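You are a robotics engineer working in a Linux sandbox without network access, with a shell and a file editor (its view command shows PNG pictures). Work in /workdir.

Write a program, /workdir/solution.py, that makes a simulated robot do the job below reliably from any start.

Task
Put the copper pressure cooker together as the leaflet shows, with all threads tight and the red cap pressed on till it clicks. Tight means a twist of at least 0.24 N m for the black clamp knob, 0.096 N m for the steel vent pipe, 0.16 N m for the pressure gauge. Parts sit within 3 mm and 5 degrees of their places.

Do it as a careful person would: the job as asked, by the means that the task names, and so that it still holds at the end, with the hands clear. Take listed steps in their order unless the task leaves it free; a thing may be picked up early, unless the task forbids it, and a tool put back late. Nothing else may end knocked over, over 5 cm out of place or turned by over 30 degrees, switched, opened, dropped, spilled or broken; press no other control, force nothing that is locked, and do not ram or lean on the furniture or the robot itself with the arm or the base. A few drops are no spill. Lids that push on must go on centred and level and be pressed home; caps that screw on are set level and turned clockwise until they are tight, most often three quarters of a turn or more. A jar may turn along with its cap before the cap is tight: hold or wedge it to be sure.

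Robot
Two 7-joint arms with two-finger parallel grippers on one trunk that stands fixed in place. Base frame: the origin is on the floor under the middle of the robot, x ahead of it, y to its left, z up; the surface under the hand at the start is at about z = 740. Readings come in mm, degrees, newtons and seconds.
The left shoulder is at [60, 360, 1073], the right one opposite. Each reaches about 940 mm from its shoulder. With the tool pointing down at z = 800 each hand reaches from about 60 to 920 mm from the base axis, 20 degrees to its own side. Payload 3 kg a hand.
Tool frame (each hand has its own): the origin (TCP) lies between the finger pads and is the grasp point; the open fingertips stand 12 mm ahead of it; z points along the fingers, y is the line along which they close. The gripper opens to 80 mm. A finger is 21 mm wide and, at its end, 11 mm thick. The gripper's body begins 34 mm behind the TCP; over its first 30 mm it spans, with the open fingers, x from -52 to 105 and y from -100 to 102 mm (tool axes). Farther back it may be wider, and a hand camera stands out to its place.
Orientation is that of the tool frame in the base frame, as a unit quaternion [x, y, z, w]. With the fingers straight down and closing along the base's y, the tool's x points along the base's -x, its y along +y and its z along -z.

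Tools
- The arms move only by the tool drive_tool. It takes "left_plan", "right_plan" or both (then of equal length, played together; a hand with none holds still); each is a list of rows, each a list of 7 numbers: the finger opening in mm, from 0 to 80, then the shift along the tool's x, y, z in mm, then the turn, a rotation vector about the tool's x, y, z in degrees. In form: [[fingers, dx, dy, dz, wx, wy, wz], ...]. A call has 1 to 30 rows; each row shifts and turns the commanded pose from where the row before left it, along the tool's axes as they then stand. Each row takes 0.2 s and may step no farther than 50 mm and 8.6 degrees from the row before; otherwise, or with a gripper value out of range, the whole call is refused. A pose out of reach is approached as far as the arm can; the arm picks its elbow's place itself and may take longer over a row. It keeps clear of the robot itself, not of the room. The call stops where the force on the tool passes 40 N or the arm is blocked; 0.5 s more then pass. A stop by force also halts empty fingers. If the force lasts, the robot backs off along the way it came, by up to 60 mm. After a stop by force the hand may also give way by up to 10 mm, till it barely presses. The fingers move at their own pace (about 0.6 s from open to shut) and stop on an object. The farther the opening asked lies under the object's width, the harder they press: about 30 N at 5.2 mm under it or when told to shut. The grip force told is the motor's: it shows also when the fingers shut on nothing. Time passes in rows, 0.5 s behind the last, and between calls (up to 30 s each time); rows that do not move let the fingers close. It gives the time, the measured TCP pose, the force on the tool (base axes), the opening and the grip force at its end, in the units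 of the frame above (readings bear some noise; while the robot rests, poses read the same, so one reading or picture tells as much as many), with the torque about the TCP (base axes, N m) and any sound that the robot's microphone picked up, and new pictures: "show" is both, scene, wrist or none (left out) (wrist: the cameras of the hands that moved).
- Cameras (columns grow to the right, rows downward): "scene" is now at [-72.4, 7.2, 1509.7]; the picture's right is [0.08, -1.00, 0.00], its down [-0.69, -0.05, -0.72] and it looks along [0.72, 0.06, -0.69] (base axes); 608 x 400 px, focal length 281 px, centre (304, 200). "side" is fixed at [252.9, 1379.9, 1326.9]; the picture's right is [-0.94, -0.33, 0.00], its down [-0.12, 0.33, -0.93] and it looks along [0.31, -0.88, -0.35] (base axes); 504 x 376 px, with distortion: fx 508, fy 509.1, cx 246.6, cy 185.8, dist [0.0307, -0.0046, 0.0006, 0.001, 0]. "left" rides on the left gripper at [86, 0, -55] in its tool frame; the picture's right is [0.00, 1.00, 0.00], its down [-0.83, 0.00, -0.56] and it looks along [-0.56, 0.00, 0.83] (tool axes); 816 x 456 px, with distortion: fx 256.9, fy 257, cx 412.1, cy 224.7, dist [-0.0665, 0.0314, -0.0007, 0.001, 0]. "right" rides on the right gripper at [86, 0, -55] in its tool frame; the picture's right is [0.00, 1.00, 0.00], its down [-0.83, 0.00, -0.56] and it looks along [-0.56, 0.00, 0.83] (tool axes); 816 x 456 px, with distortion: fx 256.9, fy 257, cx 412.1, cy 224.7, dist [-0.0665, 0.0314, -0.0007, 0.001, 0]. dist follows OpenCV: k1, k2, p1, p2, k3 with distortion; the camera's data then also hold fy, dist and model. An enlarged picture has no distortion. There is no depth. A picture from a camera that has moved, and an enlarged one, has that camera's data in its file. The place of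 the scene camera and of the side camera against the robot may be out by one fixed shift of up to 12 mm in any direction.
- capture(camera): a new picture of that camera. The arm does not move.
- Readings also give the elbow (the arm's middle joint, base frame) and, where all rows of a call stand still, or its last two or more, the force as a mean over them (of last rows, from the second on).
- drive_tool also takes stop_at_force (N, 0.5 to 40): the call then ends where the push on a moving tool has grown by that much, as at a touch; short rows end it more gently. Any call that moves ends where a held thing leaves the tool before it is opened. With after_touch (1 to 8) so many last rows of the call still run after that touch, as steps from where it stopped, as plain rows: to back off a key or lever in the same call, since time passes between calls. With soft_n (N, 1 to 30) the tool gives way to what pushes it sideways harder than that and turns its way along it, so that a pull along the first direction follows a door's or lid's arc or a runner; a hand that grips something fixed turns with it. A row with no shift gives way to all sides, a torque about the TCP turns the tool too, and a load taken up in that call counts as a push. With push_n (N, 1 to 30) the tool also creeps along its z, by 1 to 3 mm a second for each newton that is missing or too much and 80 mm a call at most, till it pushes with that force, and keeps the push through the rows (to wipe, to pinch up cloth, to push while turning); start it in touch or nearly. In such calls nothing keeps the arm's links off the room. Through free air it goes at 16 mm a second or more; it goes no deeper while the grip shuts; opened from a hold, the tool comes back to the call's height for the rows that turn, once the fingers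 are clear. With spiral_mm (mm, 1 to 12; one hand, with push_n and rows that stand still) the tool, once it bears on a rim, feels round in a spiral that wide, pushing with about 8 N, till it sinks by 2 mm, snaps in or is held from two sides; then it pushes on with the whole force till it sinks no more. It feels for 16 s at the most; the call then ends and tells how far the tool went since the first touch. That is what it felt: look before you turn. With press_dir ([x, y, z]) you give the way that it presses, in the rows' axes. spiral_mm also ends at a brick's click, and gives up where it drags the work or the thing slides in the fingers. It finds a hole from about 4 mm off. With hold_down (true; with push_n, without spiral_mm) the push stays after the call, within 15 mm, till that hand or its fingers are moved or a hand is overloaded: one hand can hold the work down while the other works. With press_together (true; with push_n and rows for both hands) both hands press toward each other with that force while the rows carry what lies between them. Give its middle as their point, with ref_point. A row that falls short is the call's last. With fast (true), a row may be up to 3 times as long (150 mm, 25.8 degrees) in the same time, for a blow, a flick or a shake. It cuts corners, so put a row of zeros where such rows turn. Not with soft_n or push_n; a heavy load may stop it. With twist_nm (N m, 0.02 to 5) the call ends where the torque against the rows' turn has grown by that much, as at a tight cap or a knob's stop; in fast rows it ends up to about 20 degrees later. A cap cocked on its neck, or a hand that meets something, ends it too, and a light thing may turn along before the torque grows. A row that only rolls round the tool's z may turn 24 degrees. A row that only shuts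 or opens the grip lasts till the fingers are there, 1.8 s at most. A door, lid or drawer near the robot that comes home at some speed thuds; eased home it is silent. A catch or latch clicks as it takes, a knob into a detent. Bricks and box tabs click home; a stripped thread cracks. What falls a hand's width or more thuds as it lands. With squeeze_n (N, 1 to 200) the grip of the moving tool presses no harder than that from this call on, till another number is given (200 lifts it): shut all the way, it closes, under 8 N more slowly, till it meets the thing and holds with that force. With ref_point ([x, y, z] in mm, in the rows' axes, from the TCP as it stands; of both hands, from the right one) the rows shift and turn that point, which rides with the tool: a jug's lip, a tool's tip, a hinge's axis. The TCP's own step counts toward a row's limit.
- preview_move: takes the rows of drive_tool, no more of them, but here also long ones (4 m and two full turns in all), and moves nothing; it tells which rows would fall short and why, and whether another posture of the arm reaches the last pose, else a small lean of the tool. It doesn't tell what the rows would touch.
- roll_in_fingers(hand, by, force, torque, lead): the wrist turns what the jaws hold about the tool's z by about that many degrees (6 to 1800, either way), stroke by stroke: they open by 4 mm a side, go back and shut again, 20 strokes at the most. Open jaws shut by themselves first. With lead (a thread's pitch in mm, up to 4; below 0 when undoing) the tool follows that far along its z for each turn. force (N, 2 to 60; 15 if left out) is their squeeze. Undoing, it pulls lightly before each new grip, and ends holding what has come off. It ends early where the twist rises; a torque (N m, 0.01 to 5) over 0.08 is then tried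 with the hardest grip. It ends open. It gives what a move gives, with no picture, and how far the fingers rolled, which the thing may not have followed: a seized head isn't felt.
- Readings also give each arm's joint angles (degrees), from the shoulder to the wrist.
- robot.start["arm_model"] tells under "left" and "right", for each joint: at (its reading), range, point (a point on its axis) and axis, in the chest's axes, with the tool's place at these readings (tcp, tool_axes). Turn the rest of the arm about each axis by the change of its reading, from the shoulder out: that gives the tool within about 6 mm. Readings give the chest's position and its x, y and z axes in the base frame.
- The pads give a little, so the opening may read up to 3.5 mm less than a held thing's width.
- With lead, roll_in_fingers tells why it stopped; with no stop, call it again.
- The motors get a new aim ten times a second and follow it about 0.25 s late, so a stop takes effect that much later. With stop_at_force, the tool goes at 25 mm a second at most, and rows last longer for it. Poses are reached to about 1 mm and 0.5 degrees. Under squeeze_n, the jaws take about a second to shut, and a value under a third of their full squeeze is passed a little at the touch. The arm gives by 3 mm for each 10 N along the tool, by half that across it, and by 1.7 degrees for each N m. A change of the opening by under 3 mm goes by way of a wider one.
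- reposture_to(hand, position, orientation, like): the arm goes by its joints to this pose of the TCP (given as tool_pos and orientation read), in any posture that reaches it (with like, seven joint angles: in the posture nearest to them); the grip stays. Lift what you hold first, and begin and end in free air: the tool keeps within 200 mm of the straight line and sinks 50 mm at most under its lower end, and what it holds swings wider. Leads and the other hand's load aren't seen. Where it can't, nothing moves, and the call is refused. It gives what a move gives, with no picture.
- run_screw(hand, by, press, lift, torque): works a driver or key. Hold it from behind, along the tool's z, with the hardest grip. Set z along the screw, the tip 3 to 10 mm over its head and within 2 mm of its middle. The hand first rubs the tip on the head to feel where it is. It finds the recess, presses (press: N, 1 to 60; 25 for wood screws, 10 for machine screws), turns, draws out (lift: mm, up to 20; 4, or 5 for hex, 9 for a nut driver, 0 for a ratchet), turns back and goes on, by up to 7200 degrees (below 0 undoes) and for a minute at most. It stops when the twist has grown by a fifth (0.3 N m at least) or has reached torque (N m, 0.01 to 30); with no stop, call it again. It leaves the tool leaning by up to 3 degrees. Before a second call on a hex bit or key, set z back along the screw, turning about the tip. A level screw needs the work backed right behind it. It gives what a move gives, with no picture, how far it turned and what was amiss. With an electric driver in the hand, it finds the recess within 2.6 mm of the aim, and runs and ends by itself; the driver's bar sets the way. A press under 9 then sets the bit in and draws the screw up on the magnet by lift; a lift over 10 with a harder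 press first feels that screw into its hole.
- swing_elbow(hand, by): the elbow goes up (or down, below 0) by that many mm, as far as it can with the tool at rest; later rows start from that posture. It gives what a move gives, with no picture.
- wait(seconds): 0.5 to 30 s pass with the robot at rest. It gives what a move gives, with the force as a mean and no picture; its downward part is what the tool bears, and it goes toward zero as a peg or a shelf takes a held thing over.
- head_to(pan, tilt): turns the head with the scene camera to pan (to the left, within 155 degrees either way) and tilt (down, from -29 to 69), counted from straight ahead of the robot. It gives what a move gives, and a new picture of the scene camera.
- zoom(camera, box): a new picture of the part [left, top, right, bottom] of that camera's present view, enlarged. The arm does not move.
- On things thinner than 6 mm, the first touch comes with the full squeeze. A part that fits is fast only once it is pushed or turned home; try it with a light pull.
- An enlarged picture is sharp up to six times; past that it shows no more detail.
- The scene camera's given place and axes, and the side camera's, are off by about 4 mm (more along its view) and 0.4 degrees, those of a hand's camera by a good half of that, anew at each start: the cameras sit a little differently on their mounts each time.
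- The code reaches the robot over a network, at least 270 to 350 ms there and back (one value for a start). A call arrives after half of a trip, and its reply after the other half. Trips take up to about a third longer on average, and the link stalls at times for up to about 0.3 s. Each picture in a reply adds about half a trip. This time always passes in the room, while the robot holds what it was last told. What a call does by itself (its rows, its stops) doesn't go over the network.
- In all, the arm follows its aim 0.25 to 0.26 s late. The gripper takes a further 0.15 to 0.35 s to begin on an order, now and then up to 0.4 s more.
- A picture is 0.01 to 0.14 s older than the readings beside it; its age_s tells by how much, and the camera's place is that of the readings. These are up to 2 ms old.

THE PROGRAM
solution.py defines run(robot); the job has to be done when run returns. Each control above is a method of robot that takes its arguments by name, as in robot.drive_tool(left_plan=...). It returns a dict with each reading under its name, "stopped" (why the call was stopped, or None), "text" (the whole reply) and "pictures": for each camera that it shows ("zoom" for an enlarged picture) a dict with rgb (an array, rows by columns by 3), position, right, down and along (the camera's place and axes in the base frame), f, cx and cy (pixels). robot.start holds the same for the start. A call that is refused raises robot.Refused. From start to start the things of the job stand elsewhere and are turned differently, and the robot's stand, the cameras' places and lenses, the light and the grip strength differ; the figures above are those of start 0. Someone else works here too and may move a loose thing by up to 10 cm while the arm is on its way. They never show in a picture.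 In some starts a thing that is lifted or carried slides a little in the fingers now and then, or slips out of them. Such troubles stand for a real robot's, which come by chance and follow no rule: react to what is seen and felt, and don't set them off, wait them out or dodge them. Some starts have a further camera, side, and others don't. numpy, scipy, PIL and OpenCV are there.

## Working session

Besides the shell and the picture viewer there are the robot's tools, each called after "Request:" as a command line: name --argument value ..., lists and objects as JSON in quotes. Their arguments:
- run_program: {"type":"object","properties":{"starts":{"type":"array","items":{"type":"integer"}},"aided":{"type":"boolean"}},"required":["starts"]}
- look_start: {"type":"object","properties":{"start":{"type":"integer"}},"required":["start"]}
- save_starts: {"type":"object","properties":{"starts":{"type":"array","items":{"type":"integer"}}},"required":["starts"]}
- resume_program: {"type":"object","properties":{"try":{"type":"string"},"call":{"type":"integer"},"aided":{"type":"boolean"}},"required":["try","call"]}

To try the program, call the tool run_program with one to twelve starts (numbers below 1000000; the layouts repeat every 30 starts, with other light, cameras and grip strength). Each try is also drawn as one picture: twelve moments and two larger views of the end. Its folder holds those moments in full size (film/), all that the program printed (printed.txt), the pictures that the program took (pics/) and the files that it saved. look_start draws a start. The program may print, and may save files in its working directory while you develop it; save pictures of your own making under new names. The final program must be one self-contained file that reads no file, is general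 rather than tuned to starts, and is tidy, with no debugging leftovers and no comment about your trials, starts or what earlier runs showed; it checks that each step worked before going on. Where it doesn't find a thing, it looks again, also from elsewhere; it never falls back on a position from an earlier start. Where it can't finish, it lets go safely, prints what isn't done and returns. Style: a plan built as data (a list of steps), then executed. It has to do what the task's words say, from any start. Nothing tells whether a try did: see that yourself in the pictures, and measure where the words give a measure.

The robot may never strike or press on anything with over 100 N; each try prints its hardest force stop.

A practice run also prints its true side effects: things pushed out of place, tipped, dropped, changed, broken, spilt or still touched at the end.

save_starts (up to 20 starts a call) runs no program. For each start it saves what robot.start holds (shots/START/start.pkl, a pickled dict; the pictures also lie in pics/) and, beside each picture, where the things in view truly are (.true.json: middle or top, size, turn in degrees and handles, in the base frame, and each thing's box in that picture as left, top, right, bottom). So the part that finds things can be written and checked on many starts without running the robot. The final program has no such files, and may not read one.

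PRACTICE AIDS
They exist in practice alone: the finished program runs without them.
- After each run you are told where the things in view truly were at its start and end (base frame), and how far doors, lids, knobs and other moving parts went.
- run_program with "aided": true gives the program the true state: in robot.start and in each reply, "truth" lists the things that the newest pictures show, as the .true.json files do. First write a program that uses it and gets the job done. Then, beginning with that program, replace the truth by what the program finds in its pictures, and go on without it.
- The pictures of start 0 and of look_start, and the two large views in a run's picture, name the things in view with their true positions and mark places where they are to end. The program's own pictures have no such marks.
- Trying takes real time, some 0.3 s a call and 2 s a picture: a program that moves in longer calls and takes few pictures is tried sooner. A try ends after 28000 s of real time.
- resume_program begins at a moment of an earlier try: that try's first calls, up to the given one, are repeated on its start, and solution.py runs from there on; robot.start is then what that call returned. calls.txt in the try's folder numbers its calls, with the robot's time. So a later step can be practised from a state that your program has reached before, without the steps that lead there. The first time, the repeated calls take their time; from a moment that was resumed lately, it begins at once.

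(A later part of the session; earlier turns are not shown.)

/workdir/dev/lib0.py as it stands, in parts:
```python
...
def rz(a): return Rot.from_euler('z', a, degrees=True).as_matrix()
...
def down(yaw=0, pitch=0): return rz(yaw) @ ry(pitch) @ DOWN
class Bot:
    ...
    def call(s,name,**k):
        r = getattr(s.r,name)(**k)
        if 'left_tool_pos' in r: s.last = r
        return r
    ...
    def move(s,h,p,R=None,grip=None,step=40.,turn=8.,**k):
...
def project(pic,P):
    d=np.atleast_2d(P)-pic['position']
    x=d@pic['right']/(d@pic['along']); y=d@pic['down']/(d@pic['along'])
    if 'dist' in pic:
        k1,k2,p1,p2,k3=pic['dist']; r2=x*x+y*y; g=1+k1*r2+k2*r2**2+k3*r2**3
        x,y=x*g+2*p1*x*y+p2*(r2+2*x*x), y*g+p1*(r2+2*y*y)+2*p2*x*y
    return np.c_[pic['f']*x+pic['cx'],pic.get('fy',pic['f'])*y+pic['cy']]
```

```bash
cd /workdir; ls runs; cat runs/003*/printed.txt | cut -c1-400; ls runs/003*/pics | grep png
```

```text
002_start0
003_start0
t=3.5 left ->[ 450.  600. 1050.] err [-0.1 -1.3 -0.3] ang [0. 0. 0.] F [0.0, -0.2, -0.7] T [0.02, 0.0, -0.03] w 79.8 gf 0.0 stop None J [-9.1, -15.1, -21.5, 137.5, -6.6, 56.8, -26.4]
time_s: 3.5
left_tool_pos: [449.9, 598.7, 1049.7]
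left_orientation: [0.0, 1.0, 0.0, 0.0]
left_ft_force: [0.0, -0.2, -0.7]
left_wrist_torque: [0.02, 0.0, -0.03]
left_grip_width: 79.8
left_grip_force: 0.0
left_joint angles: [-9.1, -15.1, -21.5, 137.5, -6.6, 56.8, -26.4]
left_elbow: [44.9, 390.0, 1398.5]
right_tool_pos: [652.7, -194.9, 1120.3]
right_orientation: [0.0, 1.0, 0.0, 0.0]
right_ft_force: [0.2, 0.6, -0.5]
right_wrist_torque: [-0.01, -0.02, -0.03]
right_grip_width: 80.0
right_grip_force: 0.0
right_joint angles: [11.3, 10.2, 4.6, 98.2, -0.8, 71.7, 16.1]
right_elbow: [192.2, -326.2, 1372.7]
left joints allow a turn about the tool's z of: [220.0, -150.0]
chest position: [0.1, -0.1, 1073.0]
chest axes: [[1.0, 0.0, 0.0], [0.0, 1.0, 0.0], [0.0, 0.0, 1.0]]
head pan, tilt: [4.4, 43.8]
t=6.3 right ->[ 450. -500. 1050.] err [0.6 1.6 0.7] ang [-0.11 -0.11 -0.11] F [0.1, -0.3, 0.2] T [-0.02, -0.01, -0.02] w 80.0 gf 0.1 stop None J [-5.2, -22.5, -13.8, 144.7, -6.0, 57.2, -14.8]
t=13.1 left ->[ 820.  146. 1000.] err [-0.2  3.2 -0.2] ang [-0.25  0.12 -0.03] F [0.0, -0.3, 0.5] T [0.01, 0.02, 0.03] w 79.8 gf 0.2 stop None J [26.2, 34.3, -13.1, 95.5, -18.5, 13.2, 34.5]
1.95 times; it has an f, cx and cy of its own
{'position': array([719.3, 149.5, 986.4]), 'right': array([-0.,  1.,  0.]), 'down': array([ 0.27, -0.  ,  0.96]), 'along': array([ 0.96,  0.  , -0.27]), 'f': 501.6, 'cx': 417.3, 'cy': 373.0, 'age_s': 0.025}
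dict_keys(['stopped', 'text', '1.95 times; it has an f, cx and cy of its own', 'truth', 'pictures'])
t=16.5 left ->[740. 146. 950.] err [ 0.6 -1.9  2. ] ang [ 0.34 -0.23  0.23] F [0.2, 1.0, 0.4] T [-0.02, 0.0, 0.0] w 79.8 gf 0.2 stop None J [15.7, 35.9, 2.3, 84.4, -1.3, 59.5, 18.2]
t=18.5 left ->[740. 146. 950.] err [-0.2 -0.2 -0.3] ang [ 0.03 -6.1  -0.11] F [-1.0, 0.2, -1.4] T [-0.04, -0.02, -0.01] w 79.8 gf 0.0 stop None J [14.2, 66.3, 4.3, 28.8, 2.9, 108.0, 17.2]
t=20.2 left ->[851. 349. 850.] err [-109.6 -198.1   97.1] ang [-0.05 -5.99 -0.25] F [0.4, -0.5, 0.1] T [0.0, 0.01, -0.01] w 79.8 gf 0.0 stop None J [13.9, 68.5, 4.2, 25.2, 2.8, 109.5, 16.9]
t=23.6 left ->[752. 483. 850.] err [ -5.9 -17.3   4.9] ang [ 0.19 -0.34  0.17] F [0.4, -0.6, 0.8] T [0.01, 0.0, 0.0] w 79.8 gf 0.2 stop None J [-6.9, 74.0, -2.2, 28.6, -1.8, 106.9, -8.3]
t=26.8 left ->[594. 150. 850.] err [ 5.9  2.3 -1.4] ang [-0.23 -0.23 -0.11] F [-0.4, -0.3, -0.7] T [-0.04, 0.02, -0.01] w 79.8 gf 0.0 stop None J [17.2, 24.5, 3.8, 121.2, -3.4, 34.2, 23.6]
t=30.0 left ->[ 500.  500. 1000.] err [-1.5 -0.4  1. ] ang [0.23 0.23 0.11] F [0.6, 0.6, -0.1] T [-0.02, 0.01, 0.0] w 79.8 gf 0.0 stop None J [-5.6, -9.6, -11.9, 140.5, -2.5, 49.2, -15.9]
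t=34.0 right ->[883. -63. 950.] err [-57.9 -59.5  14. ] ang [ 0.   -0.23  0.  ] F [0.3, -0.4, 1.0] T [0.0, 0.0, 0.01] w 80.0 gf 0.0 stop None J [16.8, 67.5, 1.6, 26.9, -1.5, 85.5, 17.5]
t=37.3 right ->[ 701. -266.  850.] err [-1.4  1.5 -3. ] ang [0. 0. 0.] F [0.2, 0.6, 0.8] T [0.01, 0.0, 0.0] w 80.0 gf 0.0 stop None J [8.9, 33.8, -0.5, 105.2, 0.4, 41.0, 8.2]
t=39.0 right ->[ 600. -266.  850.] err [0.1 3.7 2.6] ang [ 0.   -0.23  0.  ] F [0.5, -0.9, 0.1] T [0.01, 0.02, -0.02] w 80.0 gf 0.0 stop None J [10.4, 20.1, -0.2, 127.8, 0.0, 31.8, 10.2]
000_left.png
000_right.png
000_scene.png
000_side.png
004_zoom.png
005_zoom.png
006_zoom.png
007_zoom.png
008_left.png
010_zoom.png
011_left.png
012_left.png
014_zoom.png
015_left.png
016_left.png
017_left.png
020_right.png
022_right.png
023_right.png
```

View /workdir/runs/003_start0/pics/010_zoom.png

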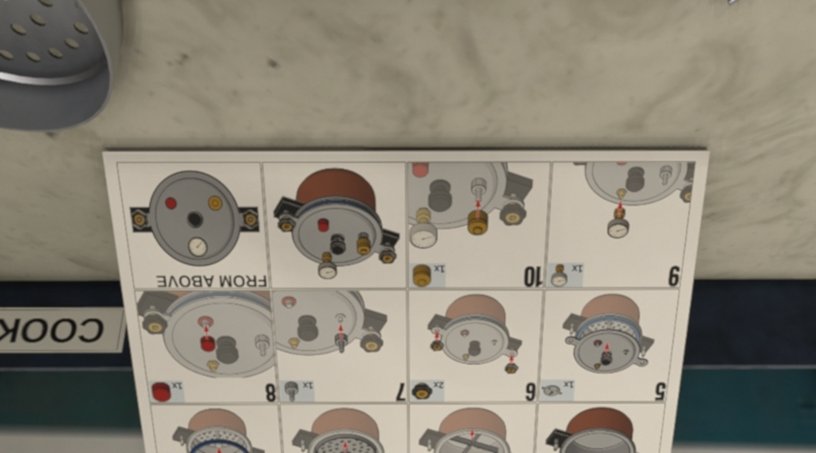

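```bash
cd /workdir; cat > dev/mont.py <<'EOF'
import sys, cv2, numpy as np
# usage: mont.py out cols scale files...
out, cols, sc = sys.argv[1], int(sys.argv[2]), float(sys.argv[3])
ims=[]
for f in sys.argv[4:]:
    im=cv2.imread(f); im=cv2.resize(im,None,fx=sc,fy=sc,interpolation=cv2.INTER_AREA if sc<1 else cv2.INTER_CUBIC)
    cv2.putText(im,'/'.join(f.split('/')[-3:]).replace('/pics','')[-34:],(3,14),0,0.45,(0,255,255),1); ims.append(im)
H=max(i.shape[0] for i in ims); W=max(i.shape[1] for i in ims)
rows=(len(ims)+cols-1)//cols
g=np.zeros((rows*H,cols*W,3),np.uint8)
for k,im in enumerate(ims): g[(k//cols)*H:(k//cols)*H+im.shape[0],(k%cols)*W:(k%cols)*W+im.shape[1]]=im
cv2.imwrite(out,g)
EOF
P=runs/003_start0/pics; python3 dev/mont.py v/m.png 2 1 $P/004_zoom.png $P/005_zoom.png $P/006_zoom.png $P/007_zoom.png;  python3 dev/mont.py v/m2.png 2 1 $P/011_left.png $P/014_zoom.png $P/016_left.png $P/017_left.png $P/020_right.png $P/022_right.png
```

```text
(no output)
```

View /workdir/v/m.png

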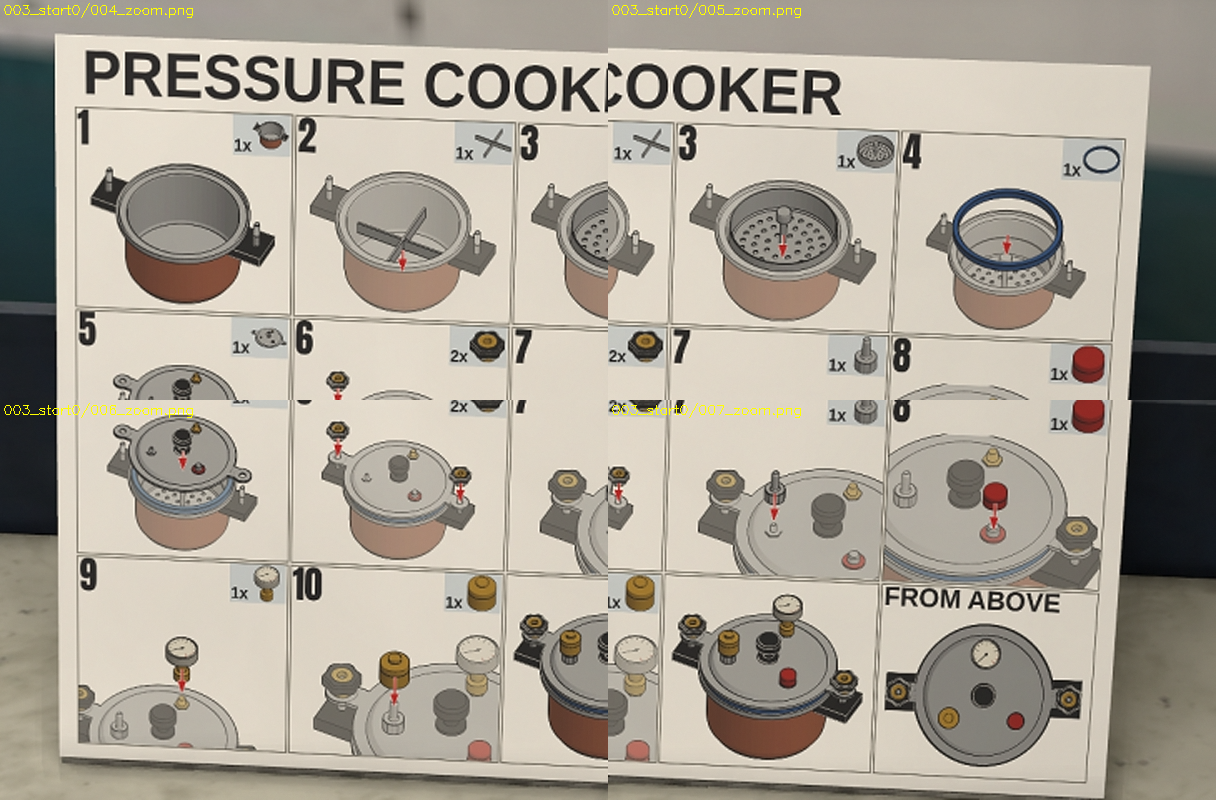

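View /workdir/v/m2.png

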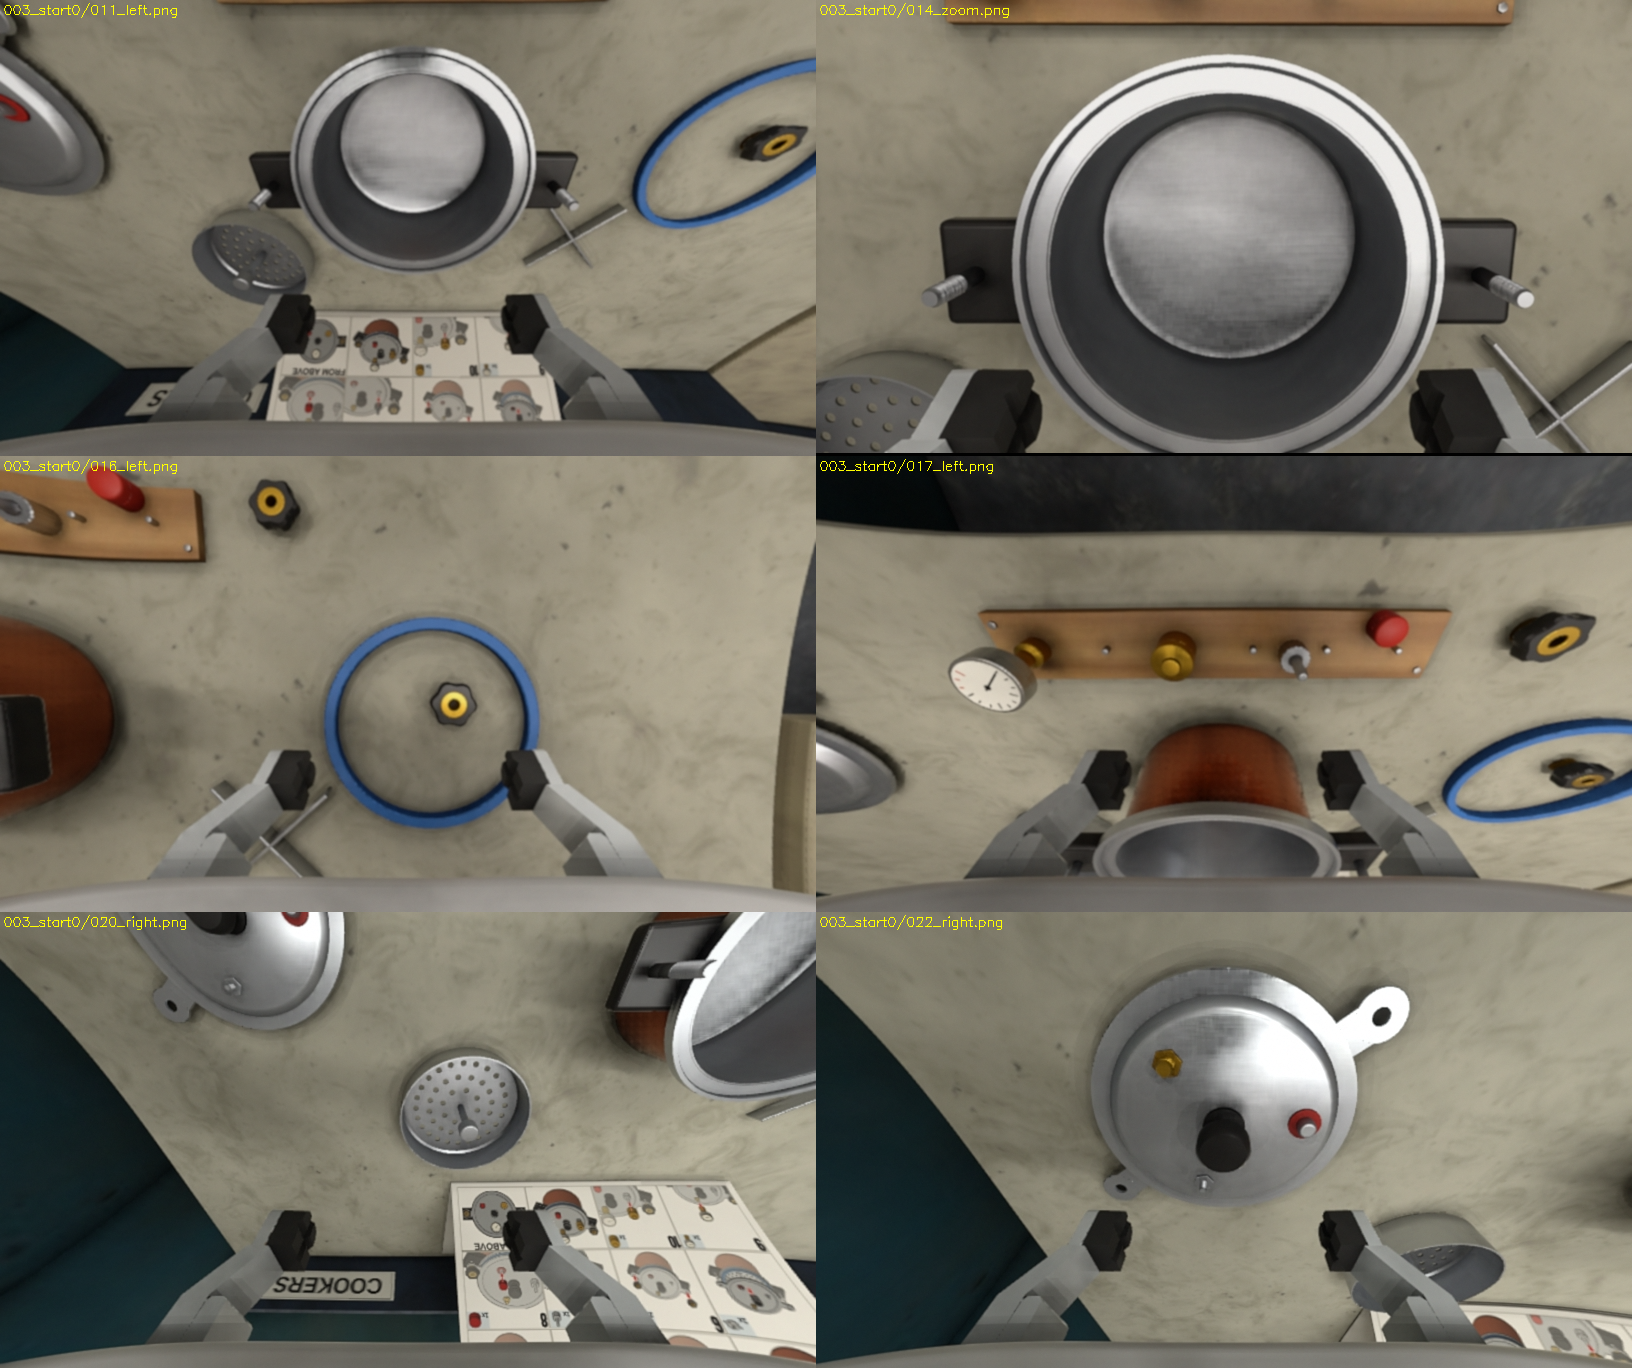

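```bash
cd /workdir; cat > dev/e2.py <<'EOF'
def run(robot):
    b=Bot(robot)
    def show(h):
        r=b.call('wait',seconds=0.5); print('   wait',r['time_s'],r[h+'_tool_pos'],r[h+'_orientation'])
    b.move('left',[450,400,1000],down(0)); show('left'); show('left')
    r=b.call('drive_tool',left_plan=[[80,0,0,0,0,0,0]]); print(r['time_s'],r['left_tool_pos'])
    r=b.call('drive_tool',left_plan=[[80,0,40,0,0,0,0]]*3); print(r['time_s'],r['left_tool_pos'])
    r=b.call('drive_tool',left_plan=[[80,0,-40,0,0,0,0]]*3); print(r['time_s'],r['left_tool_pos']); show('left')
    for k in range(4):
        r=b.call('drive_tool',left_plan=[[80,0,0.3,0,0,0,0]]); print(r['time_s'],r['left_tool_pos'])
    r=robot.preview_move(left_plan=[[80,-500,0,0,0,0,0]]); print(r)
    r=robot.preview_move(left_plan=[[80,-50,0,0,0,0,0]]); print(r)
    # views of the hand
    b.move('left',[500,150,1000],down(0)); show('left')
    b.move('right',[500,-150,960],rz(90)@down(0,-56)); show('right')
    def z(cam,P,half):
        pic=robot.capture(camera=cam)['pictures'][cam]
        u,v=project(pic,np.array(P,float))[0]
        asp=pic['rgb'].shape[0]/pic['rgb'].shape[1]
        r=robot.zoom(camera=cam,box=[u-half,v-half*asp,u+half,v+half*asp]); print(r['text'])
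        return r
    z('right',[480,150,1050],200)
    z('side',[480,150,1050],100)
    b.move('left',[500,150,1000],down(90)); show('left')
    z('right',[480,150,1050],200)
    z('side',[480,150,1050],100)
    b.move('left',[500,150,1000],down(90),grip=0); show('left')
    z('right',[480,150,1050],200)
    z('left',[500,150,1000],68)
    b.move('right',[450,-400,1000],down(0))
    b.move('left',[500,150,1000],down(0),grip=80)
    for P in ([593,21,771],[594,119,761],[597,198,764],[576,255,756],[584,366,749]):
        b.move('left',[P[0]-60,P[1],860],down(0,-56)); show('left')
        z('left',P,68)
    b.move('left',[500,146,960],down(0,-56)); show('left')
    b.move('left',[560,146,920],down(0,-56)); show('left')
    z('left',[740,146,800],160)
    z('left',[740,253,830],68)
    b.move('left',[560,146,1000],down(0,-30))
    b.move('left',[820,200,1020],down(0,-40)); show('left')
    z('left',[1030,185,920],68)
    pic=robot.capture(camera='left')
EOF
cat dev/lib0.py dev/e2.py > solution.py
```

```text
(no output)
```

Request:
run_program --starts '[0]'

```text
start 0: the program crashed; ended at 70 s after 55 calls; force stops 0; side effects: none; picture: runs/004_start0/film.png
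truly, at the start (base frame, mm): copper cooker pot middle [740.0, 146.0, 800.0], turned -90.0 degrees; cross trivet middle [851.0, 349.0, 748.0], turned -47.0 degrees; steel steamer insert middle [883.0, -63.0, 771.0], turned -103.0 degrees; blue sealing ring middle [752.0, 483.0, 745.0], turned -65.0 degrees; steel cooker lid middle [701.0, -266.0, 764.0], turned 127.0 degrees; brass valve weight middle [594.0, 119.0, 761.0], turned -87.0 degrees; black clamp knob middle [584.0, 366.0, 749.0], turned -5.0 degrees; black clamp knob middle [732.0, 499.0, 749.0], turned 54.0 degrees; steel vent pipe middle [597.0, 198.0, 764.0], turned -106.0 degrees; red safety cap middle [576.0, 255.0, 756.0], turned 15.0 degrees; pressure gauge middle [593.0, 21.0, 771.0], turned -90.0 degrees
truly, at the end (base frame, mm): copper cooker pot middle [740.0, 146.0, 800.0], turned -90.0 degrees; cross trivet middle [851.0, 349.0, 748.0], turned -47.0 degrees; steel steamer insert middle [883.0, -63.0, 771.0], turned -103.0 degrees; blue sealing ring middle [752.0, 483.0, 745.0], turned -65.0 degrees; steel cooker lid middle [701.0, -266.0, 764.0], turned 127.0 degrees; brass valve weight middle [594.0, 119.0, 761.0], turned -87.0 degrees; black clamp knob middle [584.0, 366.0, 749.0], turned -5.0 degrees; black clamp knob middle [732.0, 499.0, 749.0], turned 54.0 degrees; steel vent pipe middle [597.0, 198.0, 764.0], turned -106.0 degrees; red safety cap middle [576.0, 255.0, 756.0], turned 15.0 degrees; pressure gauge middle [593.0, 21.0, 771.0], turned -90.0 degrees
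 0.1] ang [0.46 0.   0.11] F [-0.6, 0.1, 0.0] T [0.0, -0.01, 0.01] w 80.0 gf 0.1 stop None J [-22.4, -22.8, 17.1, 152.8, 8.0, 49.4, -11.7]
t=46.9 left ->[ 500.  150. 1000.] err [-1.1 -1.3 -0.9] ang [0.11 0.11 0.23] F [-0.4, -0.8, -0.5] T [0.0, 0.01, 0.0] w 79.4 gf 0.0 stop None J [12.1, -5.1, 13.4, 135.8, 1.7, 49.2, 24.2]
t=52.0 left ->[533.  21. 860.] err [ 0.7  2.6 -0.4] ang [-0.2   0.05  0.11] F [-0.5, 0.5, 1.2] T [0.02, 0.0, 0.01] w 79.4 gf 0.0 stop None J [109.0, 63.0, -65.0, 139.7, -1.8, -19.8, 77.0]
   wait 53.4 [533.8, 23.6, 859.6] [0.0, 0.883, 0.002, 0.469]
5.80 times; it has an f, cx and cy of its own
t=56.8 left ->[534. 119. 860.] err [  1.1 -13.9   0. ] ang [-0.26  0.05  0.01] F [0.5, 0.5, -0.4] T [-0.02, -0.01, 0.02] w 79.4 gf 0.1 stop None J [103.4, 62.0, -65.1, 148.2, -2.8, -32.3, 74.0]
   wait 58.1 [535.1, 105.2, 860.0] [-0.001, 0.883, 0.002, 0.469]
5.75 times; it has an f, cx and cy of its own
t=60.2 left ->[537. 198. 860.] err [ -2.4 -89.4   1. ] ang [-0.36  0.05  0.06] F [0.4, 0.0, 0.4] T [-0.03, 0.0, -0.03] w 79.4 gf 0.1 stop None J [103.3, 61.9, -65.2, 148.7, -3.0, -32.8, 73.8]
   wait 61.6 [534.6, 108.4, 861.0] [0.0, 0.883, 0.002, 0.469]
5.67 times; it has an f, cx and cy of its own
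t=63.9 left ->[516. 255. 860.] err [  17.7 -143.     2. ] ang [-0.67  0.05 -0.29] F [-0.1, 0.0, -0.8] T [-0.01, -0.03, -0.01] w 79.4 gf 0.1 stop None J [103.5, 61.7, -65.4, 149.1, -2.8, -32.6, 73.8]
   wait 65.2 [533.7, 111.9, 861.9] [-0.004, 0.883, 0.004, 0.469]
5.66 times; it has an f, cx and cy of its own
t=67.4 left ->[524. 366. 860.] err [   9.3 -251.1    1.9] ang [-0.78  0.05 -0.24] F [-0.7, -0.6, 0.0] T [-0.01, 0.01, -0.03] w 79.4 gf 0.1 stop None J [103.2, 61.7, -65.3, 149.4, -2.8, -33.1, 73.6]
   wait 68.8 [533.3, 114.9, 861.9] [-0.004, 0.883, 0.004, 0.469]
Traceback (most recent call last):
  File "solution.py", line 82, in run
    z('left',P,68)
    ~^^^^^^^^^^^^^
  File "solution.py", line 68, in z
    r=robot.zoom(camera=cam,box=[u-half,v-half*asp,u+half,v+half*asp]); print(r['text'])
Refused: 831.5214585571364 is not a number from 0 to 816
```

```bash
cd /workdir; R=$(ls -d runs/* | tail -1); cat $R/printed.txt | cut -c1-330; ls $R/pics | grep png | tr '\n' ' '
```

```text
t=1.7 left ->[ 450.  400. 1000.] err [ 1.  -2.  -1.6] ang [0.23 0.   0.11] F [0.4, -0.3, -0.6] T [0.02, -0.03, 0.02] w 79.8 gf 0.0 stop None J [-0.1, -21.4, -5.6, 152.6, -2.5, 48.7, -3.8]
   wait 3.1 [451.2, 397.9, 998.3] [0.0, 1.0, 0.0, 0.0]
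   wait 4.5 [451.2, 397.9, 998.4] [0.0, 1.0, 0.0, 0.0]
5.5 [451.2, 397.9, 998.4]
7.7 [449.7, 517.5, 1000.3]
9.9 [451.9, 399.5, 1001.3]
   wait 11.5 [451.9, 399.5, 1001.3] [0.0, 1.0, 0.0, 0.0]
12.7 [451.4, 400.2, 1001.0]
13.8 [451.4, 400.2, 1001.0]
14.8 [451.2, 401.2, 1001.1]
15.9 [451.2, 401.2, 1000.3]
{'stopped': None, 'text': 'left hand would fall short: row 1 (row 1: the arm is stretched; short by 98.0 mm and 0.0 degrees; no clear posture reaches the last pose from here)', 'left hand would fall short': 'row 1 (row 1: the arm is stretched; short by 98.0 mm and 0.0 degrees; no clear posture reaches the last pose from here)', 
{'stopped': None, 'text': 'every row is in reach', 'every row is in reach': '', 'pictures': {}}
t=18.9 left ->[ 500.  150. 1000.] err [ 0.3 -1.4 -1.7] ang [-0.23  0.11  0.  ] F [-0.2, 0.3, 0.2] T [-0.01, -0.01, -0.01] w 79.8 gf 0.1 stop None J [12.2, -4.7, 13.4, 135.5, 1.3, 49.2, 24.7]
   wait 20.3 [500.3, 149.1, 998.1] [0.0, 1.0, 0.0, 0.0]
t=23.8 right ->[ 500. -150.  960.] err [ 1.2 -0.8  0.1] ang [ 0.1  -0.28 -0.33] F [0.0, 0.6, 0.3] T [-0.01, 0.04, 0.01] w 80.0 gf 0.0 stop None J [11.9, 1.6, -1.2, 141.8, 75.9, 57.4, -136.3]
   wait 25.2 [500.8, -150.4, 960.1] [0.624, -0.623, -0.333, -0.334]
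1.95 times; it has an f, cx and cy of its own
2.53 times; it has an f, cx and cy of its own
t=30.5 left ->[ 500.  150. 1000.] err [-0.4  0.9  2.1] ang [ 0.    0.16 -0.08] F [0.7, -0.3, 0.1] T [0.0, 0.03, 0.0] w 79.8 gf 0.0 stop None J [7.9, -5.6, 17.3, 135.8, 2.5, 49.5, 113.6]
   wait 31.9 [499.7, 150.9, 1002.1] [-0.706, 0.708, -0.001, -0.001]
1.95 times; it has an f, cx and cy of its own
2.53 times; it has an f, cx and cy of its own
t=35.7 left ->[ 500.  150. 1000.] err [-0.2  1.1  0.8] ang [-0.   -0.16 -0.32] F [-0.9, -0.7, -0.2] T [-0.01, -0.01, 0.0] w 0.0 gf 18.8 stop None J [7.9, -5.4, 17.4, 135.7, 2.0, 49.5, 114.3]
   wait 37.1 [499.8, 151.1, 1000.7] [0.709, -0.705, -0.001, -0.001]
1.95 times; it has an f, cx and cy of its own
5.73 times; it has an f, cx and cy of its own
t=42.9 right ->[ 450. -400. 1000.] err [-1.2  0.5  0.1] ang [0.46 0.   0.11] F [-0.6, 0.1, 0.0] T [0.0, -0.01, 0.01] w 80.0 gf 0.1 stop None J [-22.4, -22.8, 17.1, 152.8, 8.0, 49.4, -11.7]
t=46.9 left ->[ 500.  150. 1000.] err [-1.1 -1.3 -0.9] ang [0.11 0.11 0.23] F [-0.4, -0.8, -0.5] T [0.0, 0.01, 0.0] w 79.4 gf 0.0 stop None J [12.1, -5.1, 13.4, 135.8, 1.7, 49.2, 24.2]
t=52.0 left ->[533.  21. 860.] err [ 0.7  2.6 -0.4] ang [-0.2   0.05  0.11] F [-0.5, 0.5, 1.2] T [0.02, 0.0, 0.01] w 79.4 gf 0.0 stop None J [109.0, 63.0, -65.0, 139.7, -1.8, -19.8, 77.0]
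   wait 53.4 [533.8, 23.6, 859.6] [0.0, 0.883, 0.002, 0.469]
5.80 times; it has an f, cx and cy of its own
t=56.8 left ->[534. 119. 860.] err [  1.1 -13.9   0. ] ang [-0.26  0.05  0.01] F [0.5, 0.5, -0.4] T [-0.02, -0.01, 0.02] w 79.4 gf 0.1 stop None J [103.4, 62.0, -65.1, 148.2, -2.8, -32.3, 74.0]
   wait 58.1 [535.1, 105.2, 860.0] [-0.001, 0.883, 0.002, 0.469]
5.75 times; it has an f, cx and cy of its own
t=60.2 left ->[537. 198. 860.] err [ -2.4 -89.4   1. ] ang [-0.36  0.05  0.06] F [0.4, 0.0, 0.4] T [-0.03, 0.0, -0.03] w 79.4 gf 0.1 stop None J [103.3, 61.9, -65.2, 148.7, -3.0, -32.8, 73.8]
   wait 61.6 [534.6, 108.4, 861.0] [0.0, 0.883, 0.002, 0.469]
5.67 times; it has an f, cx and cy of its own
t=63.9 left ->[516. 255. 860.] err [  17.7 -143.     2. ] ang [-0.67  0.05 -0.29] F [-0.1, 0.0, -0.8] T [-0.01, -0.03, -0.01] w 79.4 gf 0.1 stop None J [103.5, 61.7, -65.4, 149.1, -2.8, -32.6, 73.8]
   wait 65.2 [533.7, 111.9, 861.9] [-0.004, 0.883, 0.004, 0.469]
5.66 times; it has an f, cx and cy of its own
t=67.4 left ->[524. 366. 860.] err [   9.3 -251.1    1.9] ang [-0.78  0.05 -0.24] F [-0.7, -0.6, 0.0] T [-0.01, 0.01, -0.03] w 79.4 gf 0.1 stop None J [103.2, 61.7, -65.3, 149.4, -2.8, -33.1, 73.6]
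   wait 68.8 [533.3, 114.9, 861.9] [-0.004, 0.883, 0.004, 0.469]
Traceback (most recent call last):
  File "solution.py", line 82, in run
    z('left',P,68)
    ~^^^^^^^^^^^^^
  File "solution.py", line 68, in z
    r=robot.zoom(camera=cam,box=[u-half,v-half*asp,u+half,v+half*asp]); print(r['text'])
Refused: 831.5214585571364 is not a number from 0 to 816
000_left.png 000_right.png 000_scene.png 000_side.png 022_right.png 023_zoom.png 024_side.png 025_zoom.png 029_right.png 030_zoom.png 031_side.png 032_zoom.png 036_right.png 037_zoom.png 038_left.png 039_zoom.png 046_left.png 047_zoom.png 051_left.png 052_zoom.png 055_left.png 056_zoom.png 060_left.png 061_zoom.png 064_left.png 
```

```bash
cd /workdir; P=runs/004_start0/pics; python3 dev/mont.py v/m.png 2 1 $P/023_zoom.png $P/030_zoom.png $P/025_zoom.png $P/032_zoom.png $P/037_zoom.png $P/039_zoom.png;  python3 dev/mont.py v/m2.png 2 1 $P/047_zoom.png $P/052_zoom.png $P/056_zoom.png $P/061_zoom.png
```

```text
(no output)
```

View /workdir/v/m.png

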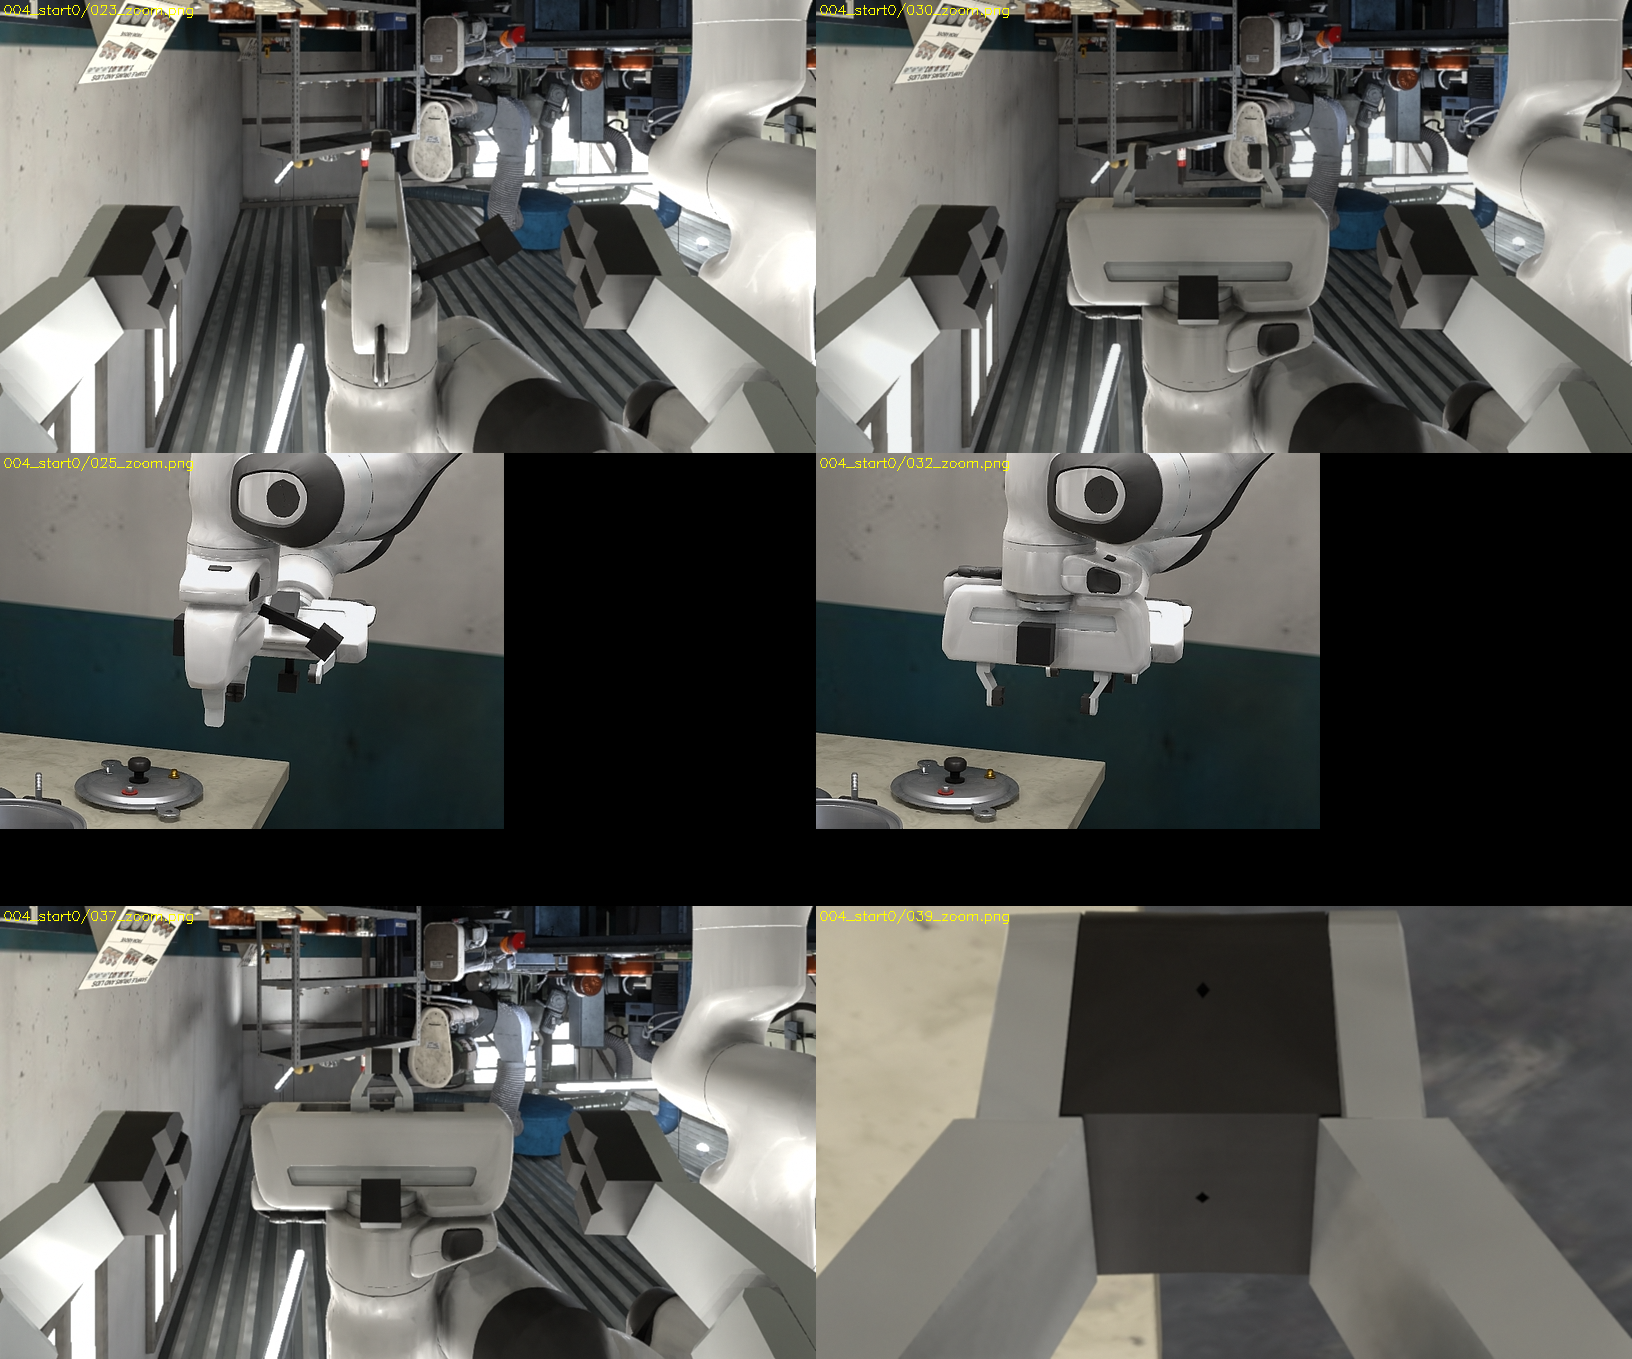

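View /workdir/v/m2.png

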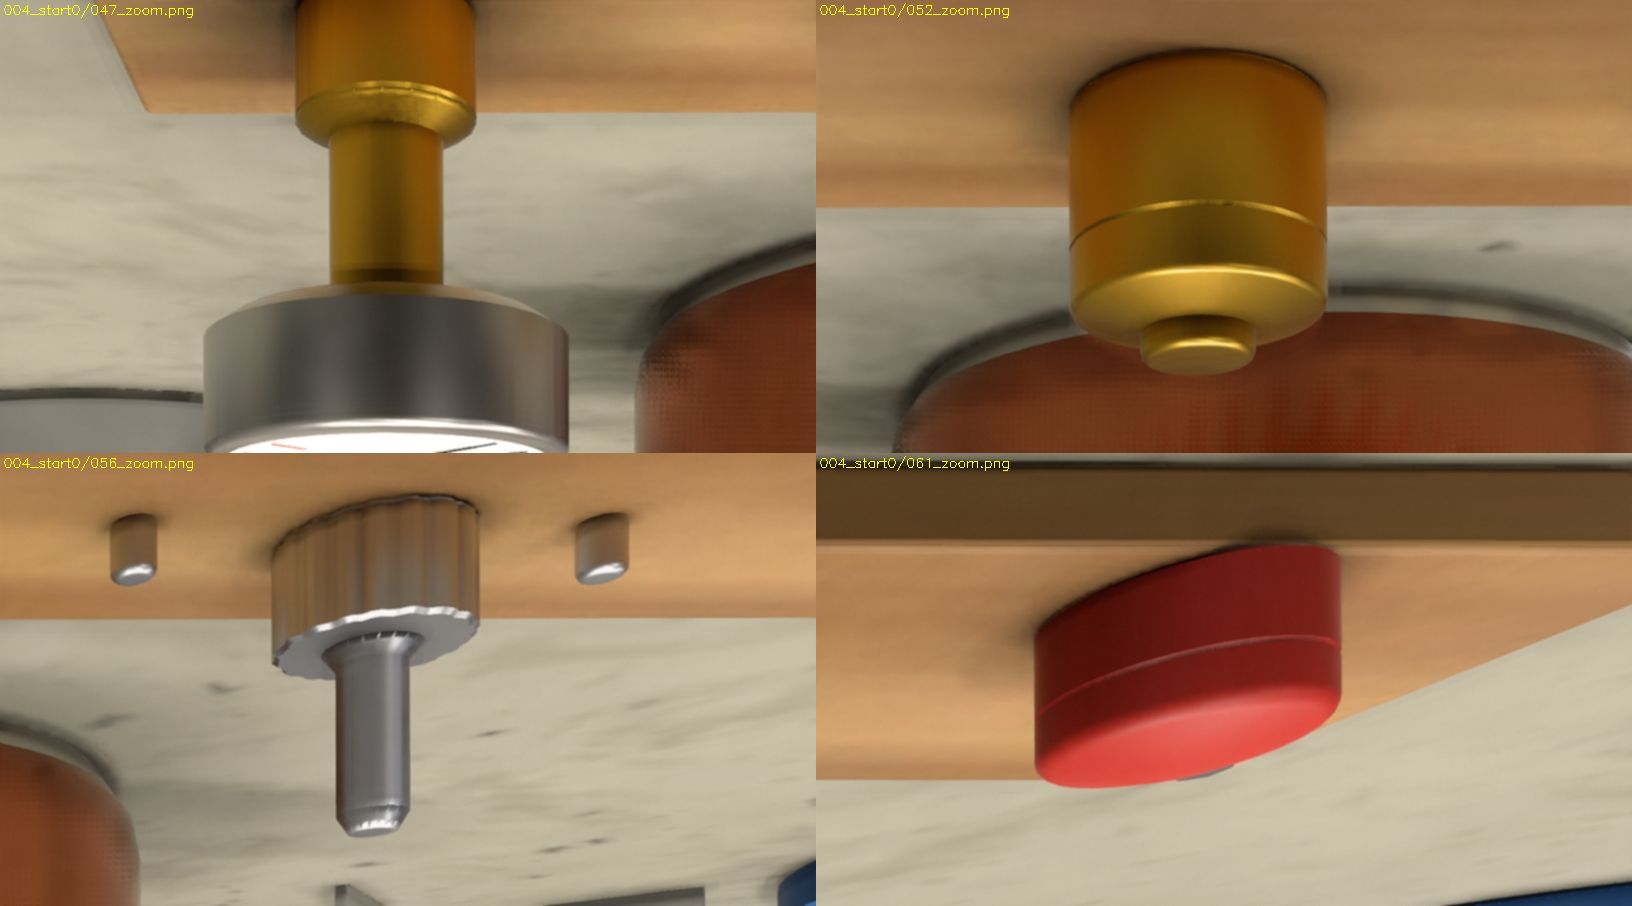

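```bash
cd /workdir; cat > /tmp/k.py <<'EOF'
import pickle, numpy as np, re, sys
sys.path.insert(0,'dev')
from lib0 import *
for s in (0,1,2):
    st=pickle.load(open(f'shots/{s}/start.pkl','rb'))
    for h in ('left','right'):
        m=st['arm_model'][h]
        P=np.array(m['point']); A=np.array(m['axis']); 
        print(s,h,[round(float(np.linalg.norm(P[i+1]-P[i])),1) for i in range(6)], np.linalg.norm(P[6]-m['tcp']), np.array(m['tcp'])+st['chest position']-np.array(st[h+'_tool_pos']))
st=pickle.load(open(f'shots/0/start.pkl','rb'))
def fk(m,q):
    R=np.eye(3); t=np.zeros(3)
    for a,p,d in zip(m['axis'],m['point'],np.array(q)-m['at']):
        a=np.array(a)/np.linalg.norm(a); p=np.array(p)
        Ri=Rot.from_rotvec(a*d,degrees=True).as_matrix()
        t=t+R@(p-Ri@p); R=R@Ri
    return R@m['tcp']+t+[0,0,1073], R@np.array(m['tool_axes']).T
for f in ('runs/003_start0/printed.txt','runs/004_start0/printed.txt'):
  for l in open(f):
    k=re.match(r't=\S+ (\w+) ->\[(.*?)\] err \[(.*?)\].* J (\[.*\])',l)
    if k:
        p=np.array(k[2].split(),float)+np.array(k[3].split(),float)
        print(k[1],p,fk(st['arm_model'][k[1]],eval(k[4]))[0]-p)
EOF
python3 /tmp/k.py
```

```text
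0 left [0.0, 316.0, 82.5, 392.8, 0.0, 138.5] 100.0 [0.1 0.  0.1]
0 right [0.0, 316.0, 82.5, 392.7, 0.0, 138.6] 100.00000000000001 [ 0.3 -0.1  0. ]
1 left [0.0, 316.0, 82.5, 392.8, 0.0, 138.5] 100.0 [-0.3  0.  -0.2]
1 right [0.0, 316.0, 82.5, 392.7, 0.0, 138.6] 100.0 [0.  0.1 0. ]
2 left [0.0, 316.0, 82.6, 392.7, 0.0, 138.5] 100.0000499999875 [0.2 0.3 0.2]
2 right [0.0, 316.0, 82.5, 392.8, 0.0, 138.5] 100.0 [-0.1  0.1  0. ]
left [ 449.9  598.7 1049.7] [-0.14 -0.25 -0.6 ]
right [ 450.6 -498.4 1050.7] [ 0.22 -0.32  0.16]
left [819.8 149.2 999.8] [ 0.03 -0.2   0.15]
left [740.6 144.1 952. ] [ 0.26  0.7  -0.31]
left [739.8 145.8 949.7] [-0.39 -0.27  0.04]
left [741.4 150.9 947.1] [-0.08  0.65 -0.39]
left [746.1 465.7 854.9] [-0.07  0.02 -0.12]
left [599.9 152.3 848.6] [0.9  0.09 0.69]
left [ 498.5  499.6 1001. ] [ 0.36 -0.58 -0.57]
right [ 825.1 -122.5  964. ] [ 0.09 -0.08 -0.32]
right [ 699.6 -264.5  847. ] [ 0.   -0.74  0.01]
right [ 600.1 -262.3  852.6] [ 0.39 -0.63  0.82]
left [451.  398.  998.4] [0.24 0.1  0.51]
left [500.3 148.6 998.3] [ 0.34 -0.13 -0.17]
right [ 501.2 -150.8  960.1] [ 0.08 -0.58 -0.21]
left [ 499.6  150.9 1002.1] [ 0.08  0.47 -0.11]
left [ 499.8  151.1 1000.8] [0.24 0.04 0.3 ]
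right [ 448.8 -399.5 1000.1] [-0.22  0.4  -0.1 ]
left [498.9 148.7 999.1] [0.47 0.73 0.08]
left [533.7  23.6 859.6] [-0.35 -0.47 -0.28]
left [535.1 105.1 860. ] [0.62 0.25 0.62]
left [534.6 108.6 861. ] [ 0.03  0.36 -0.1 ]
left [533.7 112.  862. ] [ 0.37 -0.11  0.28]
left [533.3 114.9 861.9] [ 0.42  0.25 -0.21]
```

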